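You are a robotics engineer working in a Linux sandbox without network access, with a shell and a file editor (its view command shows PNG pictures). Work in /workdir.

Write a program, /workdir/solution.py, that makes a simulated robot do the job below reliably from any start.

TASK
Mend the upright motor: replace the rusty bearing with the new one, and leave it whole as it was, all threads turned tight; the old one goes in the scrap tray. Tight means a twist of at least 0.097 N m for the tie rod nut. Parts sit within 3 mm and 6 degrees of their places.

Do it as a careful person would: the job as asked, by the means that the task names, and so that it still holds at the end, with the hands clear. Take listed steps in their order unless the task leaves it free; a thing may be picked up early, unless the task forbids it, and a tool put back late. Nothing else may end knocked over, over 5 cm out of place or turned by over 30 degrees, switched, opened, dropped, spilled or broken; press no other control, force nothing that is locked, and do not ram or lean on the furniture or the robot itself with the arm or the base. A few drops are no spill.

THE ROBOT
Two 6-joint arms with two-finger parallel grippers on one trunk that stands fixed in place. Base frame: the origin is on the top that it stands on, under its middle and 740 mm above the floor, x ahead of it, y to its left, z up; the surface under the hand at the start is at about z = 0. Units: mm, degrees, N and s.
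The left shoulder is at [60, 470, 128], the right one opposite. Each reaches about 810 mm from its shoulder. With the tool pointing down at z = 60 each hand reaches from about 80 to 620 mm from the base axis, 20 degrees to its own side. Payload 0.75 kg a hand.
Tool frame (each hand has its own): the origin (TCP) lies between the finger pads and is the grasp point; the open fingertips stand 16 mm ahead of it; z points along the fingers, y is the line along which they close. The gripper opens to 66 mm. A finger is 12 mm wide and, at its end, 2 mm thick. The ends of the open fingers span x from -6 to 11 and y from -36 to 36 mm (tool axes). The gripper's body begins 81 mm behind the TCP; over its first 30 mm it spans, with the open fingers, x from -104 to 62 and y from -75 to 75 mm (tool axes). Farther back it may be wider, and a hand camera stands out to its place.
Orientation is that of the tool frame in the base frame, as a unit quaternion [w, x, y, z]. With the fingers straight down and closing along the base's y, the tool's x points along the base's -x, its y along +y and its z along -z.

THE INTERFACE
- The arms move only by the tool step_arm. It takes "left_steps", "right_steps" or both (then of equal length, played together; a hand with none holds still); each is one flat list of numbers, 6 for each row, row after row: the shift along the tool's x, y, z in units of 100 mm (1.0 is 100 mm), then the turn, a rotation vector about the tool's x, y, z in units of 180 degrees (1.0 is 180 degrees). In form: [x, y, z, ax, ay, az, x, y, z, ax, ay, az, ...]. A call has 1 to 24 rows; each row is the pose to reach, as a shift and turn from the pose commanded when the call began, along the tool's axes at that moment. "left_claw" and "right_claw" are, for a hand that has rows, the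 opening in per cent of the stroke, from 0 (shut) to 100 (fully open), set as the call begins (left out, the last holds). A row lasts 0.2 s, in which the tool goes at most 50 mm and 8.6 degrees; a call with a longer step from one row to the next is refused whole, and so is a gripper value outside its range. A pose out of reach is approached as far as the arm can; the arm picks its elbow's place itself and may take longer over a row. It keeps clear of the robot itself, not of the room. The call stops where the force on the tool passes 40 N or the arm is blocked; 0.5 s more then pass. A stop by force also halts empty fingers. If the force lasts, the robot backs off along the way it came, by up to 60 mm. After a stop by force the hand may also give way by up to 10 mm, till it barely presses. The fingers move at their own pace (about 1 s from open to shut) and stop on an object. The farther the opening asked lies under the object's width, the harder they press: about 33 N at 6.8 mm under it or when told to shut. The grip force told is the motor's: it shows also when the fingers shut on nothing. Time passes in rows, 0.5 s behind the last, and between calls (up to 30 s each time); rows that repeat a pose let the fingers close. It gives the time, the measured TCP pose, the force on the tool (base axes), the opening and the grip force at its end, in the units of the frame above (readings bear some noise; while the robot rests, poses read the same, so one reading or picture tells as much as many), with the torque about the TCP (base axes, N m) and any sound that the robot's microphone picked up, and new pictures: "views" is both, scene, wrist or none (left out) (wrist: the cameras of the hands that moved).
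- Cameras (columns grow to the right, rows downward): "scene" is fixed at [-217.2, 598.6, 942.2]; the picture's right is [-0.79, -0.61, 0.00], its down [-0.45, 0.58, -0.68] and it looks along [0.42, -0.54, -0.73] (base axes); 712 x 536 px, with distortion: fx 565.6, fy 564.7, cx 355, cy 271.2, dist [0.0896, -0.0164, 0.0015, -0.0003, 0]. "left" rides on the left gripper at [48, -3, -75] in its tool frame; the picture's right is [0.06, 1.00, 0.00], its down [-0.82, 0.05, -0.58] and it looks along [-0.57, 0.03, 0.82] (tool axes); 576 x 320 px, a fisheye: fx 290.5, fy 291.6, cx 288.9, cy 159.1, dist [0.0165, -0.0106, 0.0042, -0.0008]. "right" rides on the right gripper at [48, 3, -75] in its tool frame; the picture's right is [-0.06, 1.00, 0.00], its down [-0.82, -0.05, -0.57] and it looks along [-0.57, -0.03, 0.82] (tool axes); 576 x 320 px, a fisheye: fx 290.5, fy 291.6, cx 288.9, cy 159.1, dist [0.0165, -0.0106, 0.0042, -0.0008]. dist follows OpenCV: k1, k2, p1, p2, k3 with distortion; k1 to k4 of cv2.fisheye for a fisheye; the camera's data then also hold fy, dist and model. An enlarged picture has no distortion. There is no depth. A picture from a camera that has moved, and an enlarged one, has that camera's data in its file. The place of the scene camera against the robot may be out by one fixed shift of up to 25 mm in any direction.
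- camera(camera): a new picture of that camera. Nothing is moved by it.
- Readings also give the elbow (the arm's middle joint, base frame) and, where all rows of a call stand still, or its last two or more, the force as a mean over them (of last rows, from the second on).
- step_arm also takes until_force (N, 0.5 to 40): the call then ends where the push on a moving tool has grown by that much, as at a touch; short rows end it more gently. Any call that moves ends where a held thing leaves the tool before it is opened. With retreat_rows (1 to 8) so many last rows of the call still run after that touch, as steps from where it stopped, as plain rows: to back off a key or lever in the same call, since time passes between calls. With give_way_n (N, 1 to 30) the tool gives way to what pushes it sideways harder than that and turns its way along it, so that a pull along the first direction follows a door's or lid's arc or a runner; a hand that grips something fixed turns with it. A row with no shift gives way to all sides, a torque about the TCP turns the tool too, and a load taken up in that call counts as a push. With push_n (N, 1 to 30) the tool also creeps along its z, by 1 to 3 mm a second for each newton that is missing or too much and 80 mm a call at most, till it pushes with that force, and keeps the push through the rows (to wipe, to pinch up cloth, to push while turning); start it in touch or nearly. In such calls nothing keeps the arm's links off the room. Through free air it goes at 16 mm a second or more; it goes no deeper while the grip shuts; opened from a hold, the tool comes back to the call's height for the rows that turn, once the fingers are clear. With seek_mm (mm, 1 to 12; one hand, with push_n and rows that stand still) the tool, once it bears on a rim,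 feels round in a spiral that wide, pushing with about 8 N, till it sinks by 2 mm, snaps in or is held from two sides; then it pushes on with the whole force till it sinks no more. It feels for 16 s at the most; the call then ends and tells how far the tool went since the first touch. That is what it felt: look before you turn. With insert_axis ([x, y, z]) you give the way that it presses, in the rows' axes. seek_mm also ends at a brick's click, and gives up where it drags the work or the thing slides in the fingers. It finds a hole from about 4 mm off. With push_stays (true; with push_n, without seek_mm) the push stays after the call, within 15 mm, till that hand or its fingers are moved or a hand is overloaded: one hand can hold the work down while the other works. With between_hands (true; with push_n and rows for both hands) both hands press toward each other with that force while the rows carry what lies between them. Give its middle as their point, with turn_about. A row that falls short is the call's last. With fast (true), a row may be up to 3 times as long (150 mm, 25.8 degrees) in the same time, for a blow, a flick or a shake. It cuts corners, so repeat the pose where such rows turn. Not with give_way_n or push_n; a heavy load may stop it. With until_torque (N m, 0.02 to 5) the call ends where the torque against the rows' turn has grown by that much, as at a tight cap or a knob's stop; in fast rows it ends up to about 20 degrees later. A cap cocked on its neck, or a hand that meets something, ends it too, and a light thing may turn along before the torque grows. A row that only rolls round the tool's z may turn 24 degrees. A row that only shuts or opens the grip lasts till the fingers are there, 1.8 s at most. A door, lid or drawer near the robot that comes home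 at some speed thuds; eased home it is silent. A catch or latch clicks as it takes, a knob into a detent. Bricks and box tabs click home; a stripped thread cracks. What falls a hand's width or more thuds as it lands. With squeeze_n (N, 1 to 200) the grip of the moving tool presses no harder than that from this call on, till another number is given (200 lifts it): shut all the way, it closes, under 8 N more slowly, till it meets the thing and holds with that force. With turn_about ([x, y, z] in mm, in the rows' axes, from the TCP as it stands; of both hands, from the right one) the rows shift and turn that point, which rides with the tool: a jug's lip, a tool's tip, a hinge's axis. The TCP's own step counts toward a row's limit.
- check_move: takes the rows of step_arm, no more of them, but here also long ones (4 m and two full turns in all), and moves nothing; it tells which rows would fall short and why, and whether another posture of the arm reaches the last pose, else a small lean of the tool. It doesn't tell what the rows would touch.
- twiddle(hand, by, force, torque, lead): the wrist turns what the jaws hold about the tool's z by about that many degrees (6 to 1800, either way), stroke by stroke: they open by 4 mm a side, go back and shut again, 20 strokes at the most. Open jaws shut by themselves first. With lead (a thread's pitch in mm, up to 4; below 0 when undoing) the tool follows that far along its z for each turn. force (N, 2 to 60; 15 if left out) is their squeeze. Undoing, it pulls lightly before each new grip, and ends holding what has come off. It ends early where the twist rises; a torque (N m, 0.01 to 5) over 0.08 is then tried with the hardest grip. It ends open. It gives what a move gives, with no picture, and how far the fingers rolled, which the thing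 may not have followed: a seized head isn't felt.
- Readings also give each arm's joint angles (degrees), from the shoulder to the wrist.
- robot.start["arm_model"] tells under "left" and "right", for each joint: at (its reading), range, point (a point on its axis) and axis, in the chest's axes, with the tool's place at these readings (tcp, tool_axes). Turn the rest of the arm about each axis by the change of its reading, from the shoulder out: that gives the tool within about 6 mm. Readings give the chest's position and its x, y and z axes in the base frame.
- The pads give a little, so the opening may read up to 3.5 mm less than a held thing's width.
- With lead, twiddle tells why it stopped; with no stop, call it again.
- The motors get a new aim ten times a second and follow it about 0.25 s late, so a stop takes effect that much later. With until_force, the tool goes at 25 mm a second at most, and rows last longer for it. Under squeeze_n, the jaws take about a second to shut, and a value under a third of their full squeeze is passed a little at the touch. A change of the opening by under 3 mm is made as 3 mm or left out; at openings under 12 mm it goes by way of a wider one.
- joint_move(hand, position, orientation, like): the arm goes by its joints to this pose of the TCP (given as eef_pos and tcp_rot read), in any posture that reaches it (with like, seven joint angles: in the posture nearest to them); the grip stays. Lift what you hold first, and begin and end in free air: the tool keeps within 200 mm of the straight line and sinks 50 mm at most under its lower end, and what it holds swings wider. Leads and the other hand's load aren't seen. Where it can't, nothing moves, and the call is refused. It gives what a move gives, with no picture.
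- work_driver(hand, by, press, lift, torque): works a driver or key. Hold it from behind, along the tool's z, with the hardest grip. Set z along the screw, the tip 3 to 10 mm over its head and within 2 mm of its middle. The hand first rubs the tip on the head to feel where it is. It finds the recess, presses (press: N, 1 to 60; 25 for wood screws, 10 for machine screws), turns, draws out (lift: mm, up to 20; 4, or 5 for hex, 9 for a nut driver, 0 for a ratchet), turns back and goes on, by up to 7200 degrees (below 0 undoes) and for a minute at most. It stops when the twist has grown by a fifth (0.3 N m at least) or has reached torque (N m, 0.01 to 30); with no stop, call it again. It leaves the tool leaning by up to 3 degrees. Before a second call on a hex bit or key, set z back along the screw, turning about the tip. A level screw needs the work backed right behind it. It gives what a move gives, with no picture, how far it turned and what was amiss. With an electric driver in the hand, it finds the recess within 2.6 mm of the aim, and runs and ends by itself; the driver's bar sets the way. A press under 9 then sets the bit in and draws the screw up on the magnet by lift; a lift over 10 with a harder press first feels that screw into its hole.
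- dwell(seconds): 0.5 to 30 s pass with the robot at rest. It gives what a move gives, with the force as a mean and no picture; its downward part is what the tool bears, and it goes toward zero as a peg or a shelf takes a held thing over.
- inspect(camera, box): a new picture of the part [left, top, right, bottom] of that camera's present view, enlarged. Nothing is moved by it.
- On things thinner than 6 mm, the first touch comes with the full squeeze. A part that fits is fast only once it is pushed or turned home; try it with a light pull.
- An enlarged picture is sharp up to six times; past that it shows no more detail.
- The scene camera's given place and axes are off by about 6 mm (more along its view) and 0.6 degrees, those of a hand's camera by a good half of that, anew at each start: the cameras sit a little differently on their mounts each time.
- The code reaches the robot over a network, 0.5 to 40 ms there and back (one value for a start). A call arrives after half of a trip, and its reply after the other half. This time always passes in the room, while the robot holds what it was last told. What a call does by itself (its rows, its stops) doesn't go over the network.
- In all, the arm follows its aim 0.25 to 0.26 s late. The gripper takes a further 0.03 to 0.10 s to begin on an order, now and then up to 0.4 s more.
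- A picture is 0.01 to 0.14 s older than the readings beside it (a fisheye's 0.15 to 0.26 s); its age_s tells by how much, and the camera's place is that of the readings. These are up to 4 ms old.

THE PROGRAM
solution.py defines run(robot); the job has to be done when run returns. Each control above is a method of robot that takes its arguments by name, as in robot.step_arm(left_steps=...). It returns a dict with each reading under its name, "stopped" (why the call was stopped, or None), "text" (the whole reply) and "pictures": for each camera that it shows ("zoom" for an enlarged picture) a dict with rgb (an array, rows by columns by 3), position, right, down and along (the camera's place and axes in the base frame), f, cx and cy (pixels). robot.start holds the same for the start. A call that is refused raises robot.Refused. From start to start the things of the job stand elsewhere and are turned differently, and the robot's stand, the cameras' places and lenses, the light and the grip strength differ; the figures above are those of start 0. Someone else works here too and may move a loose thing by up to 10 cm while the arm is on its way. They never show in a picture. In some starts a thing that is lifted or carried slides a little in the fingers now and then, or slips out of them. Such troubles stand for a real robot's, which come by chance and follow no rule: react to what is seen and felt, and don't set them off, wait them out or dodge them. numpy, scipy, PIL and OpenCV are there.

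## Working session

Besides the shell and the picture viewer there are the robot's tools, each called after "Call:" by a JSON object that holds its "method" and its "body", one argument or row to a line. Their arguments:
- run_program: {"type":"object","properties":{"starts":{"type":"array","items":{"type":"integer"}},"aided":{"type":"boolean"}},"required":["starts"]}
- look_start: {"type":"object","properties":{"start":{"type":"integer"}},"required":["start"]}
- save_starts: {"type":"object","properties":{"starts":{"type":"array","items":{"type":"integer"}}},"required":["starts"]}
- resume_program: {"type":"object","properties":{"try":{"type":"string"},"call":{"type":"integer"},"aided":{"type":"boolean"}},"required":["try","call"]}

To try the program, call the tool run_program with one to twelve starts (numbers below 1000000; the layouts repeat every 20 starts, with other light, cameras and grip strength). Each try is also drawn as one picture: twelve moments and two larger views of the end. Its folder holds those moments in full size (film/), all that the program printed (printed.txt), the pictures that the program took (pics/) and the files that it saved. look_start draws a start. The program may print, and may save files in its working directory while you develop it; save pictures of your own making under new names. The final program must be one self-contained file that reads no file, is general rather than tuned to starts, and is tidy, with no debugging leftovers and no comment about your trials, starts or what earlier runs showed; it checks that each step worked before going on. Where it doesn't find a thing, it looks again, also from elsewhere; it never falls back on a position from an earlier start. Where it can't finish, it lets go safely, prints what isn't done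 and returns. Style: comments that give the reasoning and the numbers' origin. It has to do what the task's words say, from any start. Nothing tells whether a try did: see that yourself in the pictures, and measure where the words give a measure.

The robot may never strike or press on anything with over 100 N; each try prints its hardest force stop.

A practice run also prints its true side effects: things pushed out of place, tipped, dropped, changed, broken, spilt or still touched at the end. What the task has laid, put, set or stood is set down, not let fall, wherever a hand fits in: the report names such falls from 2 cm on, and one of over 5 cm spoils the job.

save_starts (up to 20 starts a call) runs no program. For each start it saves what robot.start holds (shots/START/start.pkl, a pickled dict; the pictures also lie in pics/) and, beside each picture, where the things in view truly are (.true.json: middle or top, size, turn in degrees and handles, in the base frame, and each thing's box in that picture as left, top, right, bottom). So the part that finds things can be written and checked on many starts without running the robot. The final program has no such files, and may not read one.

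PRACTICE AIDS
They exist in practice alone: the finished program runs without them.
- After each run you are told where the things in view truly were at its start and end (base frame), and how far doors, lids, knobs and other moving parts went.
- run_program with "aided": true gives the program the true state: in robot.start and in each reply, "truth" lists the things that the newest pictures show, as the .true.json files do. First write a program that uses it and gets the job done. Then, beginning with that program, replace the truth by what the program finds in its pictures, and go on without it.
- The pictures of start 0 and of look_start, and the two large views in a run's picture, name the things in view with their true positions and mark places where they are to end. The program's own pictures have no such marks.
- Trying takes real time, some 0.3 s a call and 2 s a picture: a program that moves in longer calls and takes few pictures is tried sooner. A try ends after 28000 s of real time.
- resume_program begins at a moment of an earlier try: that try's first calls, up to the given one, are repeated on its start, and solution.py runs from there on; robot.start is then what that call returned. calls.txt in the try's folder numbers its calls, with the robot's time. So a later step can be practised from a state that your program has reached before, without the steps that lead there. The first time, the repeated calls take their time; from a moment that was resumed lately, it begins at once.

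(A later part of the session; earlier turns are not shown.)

Call:
{"method": "run_program", "body": {
  "starts": [0,1,3,5],
  "aided": true
}}

```text
start 0: the program ran to its end; ended at 619 s after 469 calls; force stops 0; side effects: none; picture: runs/030_start0/film.png
truly, at the start (base frame, mm): ribbed end shield middle [200.0, 100.0, 139.0], turned -90.0 degrees; new bearing middle [27.0, -95.0, 6.0], turned -101.0 degrees; tie rod nut middle [200.0, 168.0, 142.0], turned -90.0 degrees; tie rod nut middle [200.0, 32.0, 142.0], turned -90.0 degrees; scrap tray top [213.0, -157.0, 4.0], turned -52.0 degrees; scrap tray middle [213.0, -157.0, 16.0], turned -52.0 degrees; leaflet middle [567.0, 304.0, 133.0], turned -88.0 degrees
truly, at the end (base frame, mm): ribbed end shield middle [273.0, 402.0, 14.0], turned -119.0 degrees; new bearing middle [200.0, 100.0, 142.0], turned 170.0 degrees; tie rod nut middle [213.0, 303.0, 6.0], turned 15.0 degrees; tie rod nut middle [133.0, 260.0, 6.0], turned -45.0 degrees; rusty bearing middle [214.0, -156.0, 10.0], turned 15.0 degrees; scrap tray top [213.0, -157.0, 4.0], turned -53.0 degrees; scrap tray middle [213.0, -157.0, 16.0], turned -53.0 degrees; leaflet middle [567.0, 304.0, 133.0], turned -88.0 degrees
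put the new bearing on - the new bearing does not go on
put the new bearing on - the new bearing is not seated
put the new bearing on - the new bearing is not seated

start 1: the program ran to its end; ended at 389 s after 279 calls; force stops 0; side effects: none; picture: runs/030_start1/film.png
truly, at the start (base frame, mm): ribbed end shield middle [200.0, -100.0, 139.0], turned -90.0 degrees; new bearing middle [52.0, -149.0, 6.0], turned -102.0 degrees; tie rod nut middle [200.0, -32.0, 142.0], turned -90.0 degrees; tie rod nut middle [200.0, -168.0, 142.0], turned -90.0 degrees; scrap tray top [222.0, -324.0, 4.0], turned -5.0 degrees; scrap tray middle [222.0, -324.0, 16.0], turned -5.0 degrees; leaflet middle [460.0, 180.0, 133.0], turned -104.0 degrees
truly, at the end (base frame, mm): ribbed end shield middle [200.0, -100.0, 139.0], turned -90.0 degrees; new bearing middle [52.0, -149.0, 6.0], turned -102.0 degrees; tie rod nut middle [189.0, 105.0, 6.0], turned 0.0 degrees; tie rod nut middle [107.0, -278.0, 6.0], turned -15.0 degrees; scrap tray top [222.0, -324.0, 4.0], turned -5.0 degrees; scrap tray middle [222.0, -324.0, 16.0], turned -5.0 degrees; leaflet middle [460.0, 180.0, 133.0], turned -104.0 degrees
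take the end shield off - there is no free place for the end shield
take the end shield off - there is no free place for the end shield
take the end shield off - there is no free place for the end shield

start 3: the program ran to its end; ended at 389 s after 272 calls; force stops 0; side effects: none; picture: runs/030_start3/film.png
truly, at the start (base frame, mm): ribbed end shield middle [150.0, 50.0, 139.0], turned -90.0 degrees; new bearing middle [132.0, -89.0, 6.0], turned -54.0 degrees; tie rod nut middle [150.0, 118.0, 142.0], turned -90.0 degrees; tie rod nut middle [150.0, -18.0, 142.0], turned -90.0 degrees; scrap tray top [200.0, -250.0, 4.0], turned -90.0 degrees; scrap tray middle [200.0, -250.0, 16.0], turned -90.0 degrees; leaflet middle [481.0, 256.0, 133.0], turned -93.0 degrees
truly, at the end (base frame, mm): ribbed end shield middle [150.0, 50.0, 139.0], turned -90.0 degrees; new bearing middle [132.0, -89.0, 6.0], turned -54.0 degrees; tie rod nut middle [150.0, 244.0, 6.0], turned 1.0 degrees; tie rod nut middle [216.0, -114.0, 6.0], turned -44.0 degrees; scrap tray top [200.0, -250.0, 4.0], turned -90.0 degrees; scrap tray middle [200.0, -250.0, 16.0], turned -90.0 degrees; leaflet middle [481.0, 256.0, 133.0], turned -93.0 degrees
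take the end shield off - the right arm has no clear way to [164.  45. 216.]
take the end shield off - the right arm has no clear way to [164.  45. 216.]
take the end shield off - the right arm has no clear way to [164.  45. 216.]

start 5: the program ran to its end; ended at 569 s after 429 calls; force stops 0; side effects: none; picture: runs/030_start5/film.png
truly, at the start (base frame, mm): ribbed end shield middle [200.0, 100.0, 139.0], turned -90.0 degrees; new bearing middle [293.0, -49.0, 6.0], turned 24.0 degrees; tie rod nut middle [200.0, 168.0, 142.0], turned -90.0 degrees; tie rod nut middle [200.0, 32.0, 142.0], turned -90.0 degrees; scrap tray top [153.0, -210.0, 4.0], turned -174.0 degrees; leaflet middle [515.0, 328.0, 133.0], turned -104.0 degrees; scrap tray middle [153.0, -210.0, 16.0], turned -174.0 degrees
truly, at the end (base frame, mm): ribbed end shield middle [270.0, 402.0, 14.0], turned -106.0 degrees; new bearing middle [200.0, 100.0, 142.0], turned -22.0 degrees; tie rod nut middle [209.0, 302.0, 6.0], turned 14.0 degrees; tie rod nut middle [129.0, 262.0, 6.0], turned -46.0 degrees; rusty bearing middle [154.0, -211.0, 10.0], turned 59.0 degrees; scrap tray top [153.0, -210.0, 4.0], turned -174.0 degrees; scrap tray middle [153.0, -210.0, 16.0], turned -174.0 degrees; leaflet middle [515.0, 328.0, 133.0], turned -104.0 degrees
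take the end shield off - the end shield did not come away: stopped in row 10 (left hand): the held thing left the tool; the commanded pose is now the measured one
put the new bearing on - the new bearing is not seated
put the new bearing on - the new bearing did not come away: stopped in row 8 (left hand): the held thing left the tool; the commanded pose is now the measured one
put the new bearing on - the new bearing is not seated
```

```bash
cd /workdir; for k in 0 1 3 5; do grep -E '==== STEP (0|5|7)' runs/030_start$k/log.txt; done; sed -n '/STEP 7/,$p' runs/030_start0/log.txt | cut -c1-330 | head -70
```

```text
==== STEP 0 find the motor #0 wall 0 17:33:44
==== STEP 5 take the end shield off #258 wall 658 17:44:41
==== STEP 7 put the new bearing on #318 wall 811 17:47:15
==== STEP 0 find the motor #0 wall 0 17:33:42
==== STEP 5 take the end shield off #269 wall 684 17:45:06
==== STEP 0 find the motor #0 wall 0 17:33:44
==== STEP 5 take the end shield off #265 wall 679 17:45:03
==== STEP 0 find the motor #0 wall 0 17:33:44
==== STEP 5 take the end shield off #246 wall 643 17:44:27
==== STEP 7 put the new bearing on #324 wall 841 17:47:45
==== STEP 7 put the new bearing on #318 wall 811 17:47:15
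> take(new bearing, [<[196.9  98.9 135. ] y-0.3 t0.0>..24])  #318
 > find(new bearing)  #318
 travel(right, <[  55.4 -104.1   55.1] y-15.0 t40.0>) -> None q[  69.1   13.2  117.9   47.1   60.7 -117.5] lag[ 0.11 -0.19  0.08  0.55  0.18 -0.85] F[2. 1. 2.] w51.8 tip[  48.9 -100.9   42.1] (1c 0.1s)
  match(., [ 22.2 -95.2   0.2], [3..5], None) -> fit(0.49/107 <[ 22.2 -94.7   0.6] y-0.0 t0.7> d[-0.   0.4  0.4  0.6  0.3  0. ]) new bearing v079 (0c 0.2s)
 check(right, new bearing) -> True <[ 22.2 -94.7   0.6] y-0.0 t0.0> (2c 0.2s)
 settle(<[ 27.4 -96.1  21. ] y-15.0 t40.0>) -> True gap[-0.21  0.55  0.61 -0.    0.13 -0.06] (0c 0.0s)
 > lift(right, new bearing)  #323
  shift([ 0.  0. 25.]) -> None q[  74.2   15.4  119.6   49.9   56.9 -117.4] lag[ 0.19 -1.36 -0.88  0.31  0.35  0.24] F[-1. -0. -5.] w33.9 tip[  16.1 -100.3   22.5] foot<[  21.  -101.1   15.2] y0.3 t1.4> (1c 0.0s)
  check_hold(right) -> None v080 0.47 held [ 8.71 -0.06 18.3 ] [ 57.3   6.8 155.7] d[ 0.1 -0.4  0.3  0.4 -0.6  0. ] q[  74.2   15.4  119.6   49.9   56.9 -117.4] lag[ 0.17 -1.32 -0.84  0.36  0.35  0.25] F[0] w33.9 tip[  16.1 -100.1   22.8] foot<[  21.2 -101.5   15.5] y0.3 t1.1> (2c 0.2s)
< take -> right  (8c 0.5s)
> insert(right)  #326
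 > carry(right, [<[196.9  98.9 135. ] y-0.3 t0.0>..24], 27.00)  #326
  travel(right, <[196.9  93.7 181.6] y-90.4 t40.4>) -> None q[ 71.9  20.1  80.3  19.6  40.9 -22.9] lag[-0.26 -0.41 -0.06  0.48 -0.32 -0.51] F[-0.  1.  3.] w33.9 tip[194.  103.3 169.4] foot<[194.   98.1 162.1] y-74.9 t0.3> (1c 0.1s)
 < carry -> <[196.9  98.9 135. ] y-75.3 t0.0>  (1c 0.1s)
 fix(right) -> fit(0.59/206 <[198.1  98.5   0.1] y-0.2 t0.3> d[ 0.2 -0.4  0.   0.  -0.3  0.1]) v081 trim[-0.19  0.24 -0.05 -0.01  0.23 -0.09] (2c 0.3s)
 check_hold(right) -> None v082 0.46 held [ 8.98  0.09 17.91] [ 57.1   7.4 155.9] d[-0.1 -0.5  0.1  0.2  0.4 -0. ] q[ 71.9  20.4  80.4  19.6  41.1 -23. ] lag[-0.26 -0.68 -0.13  0.44 -0.52 -0.41] F[0] w33.9 tip[193.2 103.1 165.7] foot<[193.1  97.4 158.5] y-74.8 t1.1> (1c 0.1s)
 settle(<[196.9  94.2 170.5] y-90.1 t40.2>, [ 9.   0.1 17.9]) -> True gap[ 0.04 -0.36 -0.64 -0.01 -0.01 -0.04] (2c 0.0s)
 shift([-0.  -0.  -9.6]) -> None q[ 71.9  20.7  82.1  20.2  37.2 -24.5] lag[-0.24 -1.14 -0.19  0.04 -0.41 -0.25] F[0. 6. 2.] w33.9 tip[197.2 107.2 158.5] foot<[197.1 101.8 151.2] y-75.1 t1.1> (1c 0.0s)
 check_hold(right) -> None v083 0.43 held [ 9.1   0.12 17.76] [ 57.3   7.6 155.9] d[ 0.1 -0.3 -0.1 -0.2  0.1  0. ] q[ 71.9  20.7  82.1  20.2  37.2 -24.5] lag[-0.22 -1.15 -0.18  0.04 -0.46 -0.22] F[0] w33.9 tip[197.2 107.1 158.4] foot<[197.2 101.4 151.1] y-75.1 t0.9> (2c 0.2s)
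 fix(right) -> fit(0.59/205 <[196.7  99.    0.2] y-0.2 t0.0> d[-0.1 -0.   0.2  0.  -0.   0. ]) v084 trim[-0.09  0.26 -0.22 -0.04  0.24 -0.12] (2c 0.3s)
 check_hold(right) -> None v085 0.44 held [ 9.07  0.1  17.89] [ 57.4   7.7 155.8] d[ 0.   0.1 -0.1 -0.1  0.1 -0. ] q[ 71.9  20.6  80.3  18.5  40.4 -22.7] lag[-0.03 -2.06 -0.98  0.19 -0.21  0.27] F[0] w33.9 tip[197.7 104.6 164.9] foot<[197.6  98.8 157.7] y-75.2 t0.7> (1c 0.1s)
 settle(<[196.9  94.2 170.5] y-89.8 t40.4>, [ 9.1  0.1 17.9]) -> True gap[-0.21  0.2   0.3  -0.02 -0.13  0.22] (7c 0.0s)
 shift([-0.  -0.  -8.7]) -> None q[ 71.9  20.5  83.   20.5  36.7 -25.1] lag[ 0.1  -0.6  -0.05  0.01 -0.53 -0.25] F[ 1. -1.  6.] w33.9 tip[196.4 105.2 155. ] foot<[196.4  99.6 147.6] y-74.9 t0.7> (1c 0.0s)
 check_hold(right) -> None v086 0.43 held [ 9.16  0.1  17.65] [ 57.3   7.4 155.8] d[-0.  -0.2  0.1  0.  -0.2 -0. ] q[ 71.9  20.5  83.   20.5  36.7 -25.1] lag[ 0.1  -0.6  -0.05  0.01 -0.53 -0.25] F[0] w33.9 tip[196.4 105.2 155. ] foot<[196.4  99.4 147.7] y-74.9 t0.8> (2c 0.2s)
 fix(right) -> fit(0.58/205 <[197.1  98.8   0.2] y-0.4 t0.0> d[ 0.2  0.   0.2 -0.   0.  -0.1]) v087 trim[-0.33  0.26 -0.35 -0.01  0.21 -0.03] (2c 0.3s)
 check_hold(right) -> None v088 0.44 held [ 9.08  0.09 17.85] [ 57.3   7.7 155.8] d[ 0.   0.2 -0.1 -0.   0.2 -0. ] q[ 71.9  20.2  80.4  19.1  40.2 -23.3] lag[-0.12 -1.96 -1.16  0.21 -0.14  0.37] F[0] w33.9 tip[196.3 104.9 168.2] foot<[196.3  99.2 160.9] y-74.8 t0.1> (1c 0.2s)
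 settle(<[196.9  94.2 170.5] y-89.8 t40.4>, [ 9.1  0.1 17.9]) -> True gap[-0.2  -0.04  1.33  0.22 -0.11  0.04] (5c 0.0s)
 shift([-0.  -0.  -7.7]) -> None q[ 71.9  20.7  82.4  19.9  37.3 -24.1] lag[ 0.02 -0.48 -0.21  0.15 -0.41 -0.45] F[-0.  2.  2.] w33.9 tip[196.8 105.6 154.9] foot<[196.8  99.9 147.6] y-75.1 t0.3> (1c 0.0s)
 check_hold(right) -> None v089 0.44 held [ 9.09  0.13 17.82] [ 57.4   7.6 155.8] d[-0.2 -0.  -0.4 -0.  -0.1 -0. ] q[ 71.9  20.7  82.5  19.9  37.3 -24.1] lag[ 0.01 -0.5  -0.25  0.14 -0.36 -0.45] F[0] w33.9 tip[196.7 105.6 154.5] foot<[196.7  99.9 147.2] y-75.1 t0.3> (2c 0.2s)
 fix(right) -> fit(0.58/203 <[196.6  99.   -0.3] y-0.3 t0.0> d[-0.1  0.1 -0.2 -0.   0.   0. ]) v090 trim[-0.21  0.17 -0.13 -0.    0.18 -0.04] (2c 0.3s)
 check_hold(right) -> None v091 0.44 held [ 9.12  0.1  17.82] [ 57.5   7.6 155.8] d[ 0.  -0.  -0.  -0.1  0.  -0. ] q[ 71.9  20.5  79.9  18.3  40.4 -22.3] lag[-0.16 -2.15 -0.76  0.56 -0.52 -0.22] F[0] w33.9 tip[198.2 105.5 167.9] foot<[198.1  99.7 160.6] y-75.4 t0.4> (1c 0.1s)
 settle(<[196.9  94.2 170.5] y-89.9 t40.5>, [ 9.1  0.1 17.8]) -> True gap[ 0.04  0.28  0.88 -0.07  0.19 -0.09] (9c 0.0s)
 shift([-0.  -0.  -8.1]) -> None q[ 71.9  20.5  82.7  20.2  37.  -24.6] lag[-0.04 -0.59  0.19  0.09 -0.71 -0.39] F[-0.  1.  3.] w33.9 tip[196.8 105.4 156.3] foot<[196.8  99.7 149. ] y-75.0 t0.6> (1c 0.0s)
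 check_hold(right) -> None v092 0.45 held [ 9.14  0.12 17.67] [ 57.4   7.4 155.8] d[-0.1 -0.2 -0.4  0.  -0.1 -0. ] q[ 71.9  20.5  82.7  20.2  37.  -24.7] lag[-0.02 -0.62  0.16  0.04 -0.72 -0.33] F[0] w33.9 tip[196.8 105.2 155.8] foot<[196.7  99.4 148.5] y-75.0 t0.7> (2c 0.2s)
! insert: the new bearing does not go on
TROUBLE the new bearing does not go on
   TRUE ribbed end shield [273.0, 402.0, 14.0] [156.0, 112.0, 28.0] yaw -119.0 tilt 0
   TRUE new bearing [200.0, 101.0, 166.0] [35.0, 35.0, 11.0] yaw -176.0 tilt 0
   TRUE tie rod nut [213.0, 303.0, 6.0] [15.0, 13.0, 11.0] yaw 15.0 tilt 0
   TRUE tie rod nut [133.0, 260.0, 6.0] [15.0, 13.0, 11.0] yaw -45.0 tilt 0
   TRUE rusty bearing [214.0, -156.0, 10.0] [35.0, 35.0, 11.0] yaw 15.0 tilt 0
   TRUE scrap tray None [128.0, 88.0] yaw -53.0 tilt None
   TRUE scrap tray [213.0, -157.0, 16.0] [140.0, 100.0, 32.0] yaw -53.0 tilt 0
   TRUE leaflet [567.0, 304.0, 133.0] [420.0, 193.0, 265.0] yaw -88.0 tilt 0
> recover()  #383
 > free_spot(new bearing, right, <[ 9.1  0.1 17.7] y-19.0 t40.4>)  #384
 < free_spot -> [<[  90. -260.    0.] y0.0 t0.0>..24]  (0c 1.0s)
 > carry(right, [<[  90. -260.    0.] y0.0 t0.0>..24], 30)  #384
  travel(right, <[  94.5 -259.9   49.4] y0.3 t40.4>) -> None q[  51.     1.3  136.8   33.7   70.6 -143. ] lag[ 0.05 -0.02  0.06  0.17 -0.11 -0.37] F[2. 1. 2.] w33.9 tip[  85.5 -257.7   37.8] foot<[  91.5 -257.7   30.7] y14.6 t0.8> (1c 0.0s)
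 < carry -> <[  90. -260.    0.] y15.0 t0.0>  (1c 0.1s)
   CALL 386 step_arm {'until_force': 15} -> stopped in row 7 (right hand): the force on the tool changed by as much as was asked; the commanded pose now lies on the row's line, as far along as the tool got
 > release(right)  #386
> take(new bearing, [<[196.9  98.9 135. ] y-0.3 t0.0>..24])  #389
 > find(new bearing)  #389
 travel(right, <[ 104.4 -245.3   63.2] y-135.4 t16.0>) -> None q[ 71.2  -5.4 131.1   9.   66.8  27.4] lag[ 0.36 -0.84 -0.84  0.15 -0.16  0.45] F[ 1. -0. -4.] w51.8 tip[ 102.9 -247.5   49.4] (2c 0.0s)
  match(., [  91.2 -258.4    1. ], [3..5], None) -> fit(0.45/93 <[  91.3 -258.1    0.3] y0.0 t0.7> d[ 0.1  0.2 -0.7  0.4 -0.6  0. ]) new bearing v093 (0c 0.2s)
 check(right, new bearing) -> True <[  91.3 -258.1    0.3] y14.6 t0.0> (2c 0.2s)
 settle(<[  95.7 -253.8   19.2] y-135.4 t16.0>) -> True gap[ 0.39  0.47  0.59 -0.19 -0.24 -0.77] (5c 0.0s)
 > lift(right, new bearing)  #400
  shift([ 0.  0. 25.]) -> None q[ 72.5  -3.5 135.8   9.9  62.   27.6] lag[ 0.11 -1.32 -0.62 -0.07  0.03  0.48] F[ 0. -0. -5.] w33.6 tip[  90.6 -262.7   23. ] foot<[  89.7 -263.5   20.3] y14.8 t1.5> (1c 0.0s)
  check_hold(right) -> None v094 0.44 held [ 0.75 -0.08 19.82] [ -3.6 -15.4  29.8] d[-0.4 -0.3 -0.6 -0.5 -0.   0. ] q[ 72.5  -3.5 135.8   9.9  62.   27.6] lag[ 0.1  -1.3  -0.59 -0.08  0.    0.47] F[0] w33.6 tip[  90.6 -262.5   23.2] foot<[  89.3 -263.9   19.7] y14.8 t2.0> (2c 0.2s)
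< take -> right  (14c 0.6s)
> insert(right)  #403
 > carry(right, [<[196.9  98.9 135. ] y-0.3 t0.0>..24], 27.00)  #403
  travel(right, <[199.8  93.6 180.9] y119.8 t15.6>) -> None q[ 71.7  43.7  32.5  13.2  91.4 138.5] lag[-0.25 -1.08  0.01  0.06 -0.83  0.71] F[ -5. -14.  -5.] w33.6 tip[197.2  97.4 166.9] foot<[196.3  98.9 163.4] y-90.5 t0.2> (1c 0.0s)
 < carry -> <[196.9  98.9 135. ] y-90.3 t0.0>  (1c 0.1s)
 fix(right) -> fit(0.59/337 <[197.1  98.9   0.6] y-0.2 t0.1> d[-0.  -0.2  0.6  0.1 -0.   0.1]) v095 trim[ 0.16 -0.03 -0.16 -0.03 -0.15 -0.04] (2c 0.3s)
 check_hold(right) -> None v096 0.59 held [ 0.78 -0.01 18.72] [ -4.2 -16.1  29.8] d[ 0.1 -0.2  1.1 -0.5 -0.8  0. ] q[ 71.6  43.8  32.4  13.2  91.3 138.5] lag[-0.21 -1.13  0.1   0.   -0.75  0.65] F[0] w33.6 tip[197.4  98.  166.4] foot<[196.7  99.3 164. ] y-90.6 t0.7> (1c 0.2s)
 settle(<[199.8  93.6 168.7] y119.7 t16.4>, [ 0.8 -0.  18.7]) -> True gap[ 0.03 -0.06  0.69  0.22 -0.13  0.14] (13c 0.1s)
```

```bash
cd /workdir; sed -n '/STEP 7/,$p' runs/030_start0/log.txt | cut -c1-300 | sed -n '71,140p' | grep -v TRUE
```

```text
 shift([-0.  -0.  -8.3]) -> None q[ 71.3  42.1  40.8  13.9  85.1 137.3] lag[-0.03 -1.61  0.34  0.06 -0.59 -0.09] F[ 4. 12.  7.] w33.6 tip[198.   97.4 139.2] foot<[197.2  98.7 136.8] y-90.9 t0.9> (1c 0.0s)
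 check_hold(right) -> None v097 0.58 held [ 0.77 -0.03 18.72] [ -4.1 -16.3  29.7] d[ 0.   0.   0.  -0.1 -0.1  0. ] q[ 71.3  41.9  41.2  13.9  84.8 137.4] lag[-0.04 -1.41 -0.05  0.08 -0.24 -0.13] F[0] w33.6 tip[198.   97.5 139.2] foot<[197.2  98.8 136.8] y-90.9 t0.9> (2c 0.2s)
 shift([-0.  -0.  -3.8]) -> None q[ 71.3  41.5  41.9  14.   84.2 137.3] lag[-0.01 -1.25  0.33  0.03 -0.54 -0.29] F[ 4. 11.  8.] w33.6 tip[198.   97.5 139.1] foot<[197.2  98.7 136.7] y-91.0 t0.7> (1c 0.0s)
 shift([-0.  -0.  -4.7]) -> None q[ 71.3  41.   43.   14.   83.3 137.1] lag[-0.02 -0.9   0.53  0.05 -0.65 -0.36] F[ 3. 10.  8.] w33.6 tip[198.   97.5 139. ] foot<[197.2  98.8 136.6] y-91.0 t0.3> (1c 0.0s)
 shift([-0.  -0.  -4.6]) -> None q[ 71.3  40.4  44.1  14.   82.3 136.8] lag[-0.02 -0.48  0.57  0.06 -0.65 -0.34] F[ 3.  8. 11.] w33.6 tip[197.9  97.5 138.9] foot<[197.1  98.9 136.5] y-90.9 t0.2> (1c 0.0s)
 > release(right)  #427
 fix(right) -> fit(0.64/570 <[196.9  98.2  -0.4] y-0.2 t0.2> d[-0.4  0.3 -0.5 -0.2 -0.1  0. ]) v098 trim[ 0.39 -0.01  0.17  0.15 -0.05 -0.07] (2c 0.3s)
 match(., [196.9  98.9 137.2], [0.30..5], None) -> fit(0.55/115 <[197.2  98.7 137. ] y-0.0 t0.3> d[ 0.3 -0.1 -0.3 -0.3 -0.1  0. ]) new bearing v099 (0c 0.1s)
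check(right, new bearing) -> True <[197.2  98.7 137. ] y-91.2 t0.0> (3c 0.5s)
TROUBLE the new bearing is not seated
> recover()  #434
> take(new bearing, [<[196.9  98.9 135. ] y-0.3 t0.0>..24])  #436
 > find(new bearing)  #436
  travel(right, <[ 285.  -437.1  310. ] y180.0 t0.0>) -> None q[  8.1 -22.2  96.1   1.5 104.3  13. ] lag[-0.73 -0.78 -0.1   0.05 -0.03 -0.8 ] F[5. 1. 3.] w65.6 tip[ 284.9 -436.   296.3] (1c 0.0s)
 travel(left, <[197.9  95.8 201. ] y103.8 t0.0>) -> None q[70.   8.2 84.8 -1.1 87.3 -6.9] lag[-0.17 -1.44 -0.2   0.16 -0.32 -0.34] F[ 4. -9.  3.] w51.5 tip[196.6  96.  185.7] (2c 0.1s)
  fix(left) -> fit(0.64/508 <[198.1  97.5  -0.1] y-0.3 t0.8> d[-1.4  1.3 -0.7 -0.6 -0.6  0. ]) v100 trim[ 0.55 -0.34  0.29  0.23  0.35  0.02] (2c 0.4s)
  match(., [196.9  98.9 137. ], [0.30..5], None) -> fit(0.53/121 <[197.1  98.7 137. ] y-0.0 t0.3> d[ 0.3 -0.2  0.1 -0.3  0.1  0. ]) new bearing v101 (0c 0.1s)
 check(left, new bearing) -> True <[197.1  98.7 137. ] y-91.2 t0.0> (3c 0.6s)
 fix(left) -> fit(0.54/364 <[197.3  98.7   0. ] y-0.2 t0.1> d[ 0.3 -0.5  0.1  0.1 -0.   0. ]) v102 trim[ 0.16  0.05  0.23  0.15  0.36 -0.01] (2c 0.4s)
 settle(<[197.8  95.7 156. ] y103.8 t0.0>) -> True gap[ 0.15 -0.77  1.34  0.06  0.06 -0.09] (2c 0.0s)
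 > lift(left, new bearing)  #447
  shift([ 0.  0. 26.]) -> None q[70.   8.9 89.1 -1.3 82.5 -7.3] lag[-0.08 -0.88 -2.06  0.15  0.66 -0.22] F[-1.  3. -4.] w33.9 tip[197.7  95.5 158.5] foot<[196.8  98.4 156.1] y-91.2 t0.8> (1c 0.0s)
  check_hold(left) -> None v103 0.50 held [ 2.76 -0.01 18.6 ] [ 0.  -0.4 14.8] d[ 0.2 -0.2  0.3 -0.3  0.   0. ] q[70.   8.9 89.  -1.3 82.5 -7.3] lag[-0.09 -0.88 -1.99  0.17  0.61 -0.22] F[0] w33.9 tip[197.7  95.4 158.9] foot<[197.   98.1 156.3] y-91.2 t0.5> (2c 0.2s)
< take -> left  (14c 1.3s)
> insert(left)  #450
 > carry(left, [<[196.9  98.9 135. ] y-0.3 t0.0>..24], 27.00)  #450
  travel(left, <[197.6  96.1 180.6] y104.5 t0.4>) -> None q[70.   8.3 89.  -1.5 83.  -6.3] lag[ 0.14 -1.31 -0.88  0.14  0.15  0.17] F[ 3. -8.  1.] w33.9 tip[198.2  97.4 163.4] foot<[197.5 100.1 160.8] y-90.2 t0.4> (1c 0.0s)
 < carry -> <[196.9  98.9 135. ] y-90.3 t0.0>  (1c 0.0s)
 fix(left) -> fit(0.56/191 <[196.8  99.    0.2] y-0.2 t0.2> d[ 0.3 -0.6  0.3  0.2  0.1  0. ]) v104 trim[ 0.24  0.06  0.07  0.04  0.2  -0.01] (2c 0.3s)
 check_hold(left) -> None v105 0.51 held [ 2.78 -0.01 18.6 ] [ 0.  -0.3 14.8] d[ 0.   0.  -0.   0.1  0.   0. ] q[70.   8.1 89.3 -1.5 82.6 -6.3] lag[ 0.11 -1.1  -1.19  0.15  0.55  0.16] F[0] w33.9 tip[197.8  97.6 163. ] foot<[197.1 100.3 160.4] y-90.3 t0.2> (1c 0.2s)
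 settle(<[197.6  96.1 169.6] y104.5 t0.3>, [ 2.8 -0.  18.6]) -> True gap[-0.2  -0.2  -0.14 -0.01  0.08 -0.45] (1c 0.0s)
 shift([-0.  -0.  -9.1]) -> None q[69.9  8.7 91.7 -1.3 79.4 -6.4] lag[ 0.01  0.01 -0.72  0.23  0.29 -0.07] F[ 0. -2.  3.] w33.9 tip[197.8  96.  146.3] foot<[197.1  98.7 143.7] y-90.3 t0.3> (1c 0.0s)
 check_hold(left) -> None v106 0.53 held [ 2.78  0.01 18.59] [-0.  -0.4 14.8] d[ 0.   0.  -0.2 -0.1 -0.1  0. ] q[69.9  8.7 91.7 -1.3 79.4 -6.4] lag[ 0.01 -0.01 -0.73  0.23  0.31 -0.07] F[0] w33.9 tip[197.8  96.  146.1] foot<[197.1  98.7 143.6] y-90.3 t0.3> (2c 0.2s)
 shift([ -0.   -0.  -10.6]) -> None q[70.   8.8 92.9 -1.3 77.8 -6.4] lag[ 0.01  0.27 -0.4   0.19 -0.08 -0.  ] F[ 1. -2. 13.] w33.9 tip[197.6  96.  139.2] foot<[197.   98.7 136.6] y-90.4 t0.6> (1c 0.0s)
 shift([-0.  -0.  -4.6]) -> None q[69.9  8.5 93.4 -1.3 77.2 -6.4] lag[ 0.03  0.74 -0.16  0.17 -0.33  0.02] F[ 0.  0. 16.] w33.9 tip[197.8  95.9 139.1] foot<[197.1  98.5 136.5] y-90.3 t1.0> (1c 0.0s)
 shift([-0.  -0.  -4.5]) -> None q[69.9  8.4 93.7 -1.3 76.7 -6.4] lag[ 0.05  1.08  0.11  0.21 -0.56  0.04] F[ 0.  1. 19.] w33.9 tip[198.2  95.6 138.3] foot<[197.6  98.2 135.7] y-90.3 t1.4> (1c 0.0s)
 > release(left)  #462
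 fix(left) -> fit(0.64/495 <[196.5  99.4   0.1] y-0.3 t0.4> d[ 0.5 -1.2  0.4  0.4  0.2 -0.1]) v107 trim[ 0.04  0.74 -0.04 -0.28  0.04  0.04] (2c 0.3s)
 match(., [196.9  98.9 135.9], [0.30..5], None) -> fit(0.54/124 <[197.1  98.9 136.5] y0.0 t0.7> d[ 0.2  0.1  0.6 -0.7 -0.1  0. ]) new bearing v108 (0c 0.2s)
check(left, new bearing) -> True <[197.1  98.9 136.5] y-90.3 t0.0> (3c 0.5s)
TROUBLE the new bearing is not seated
```

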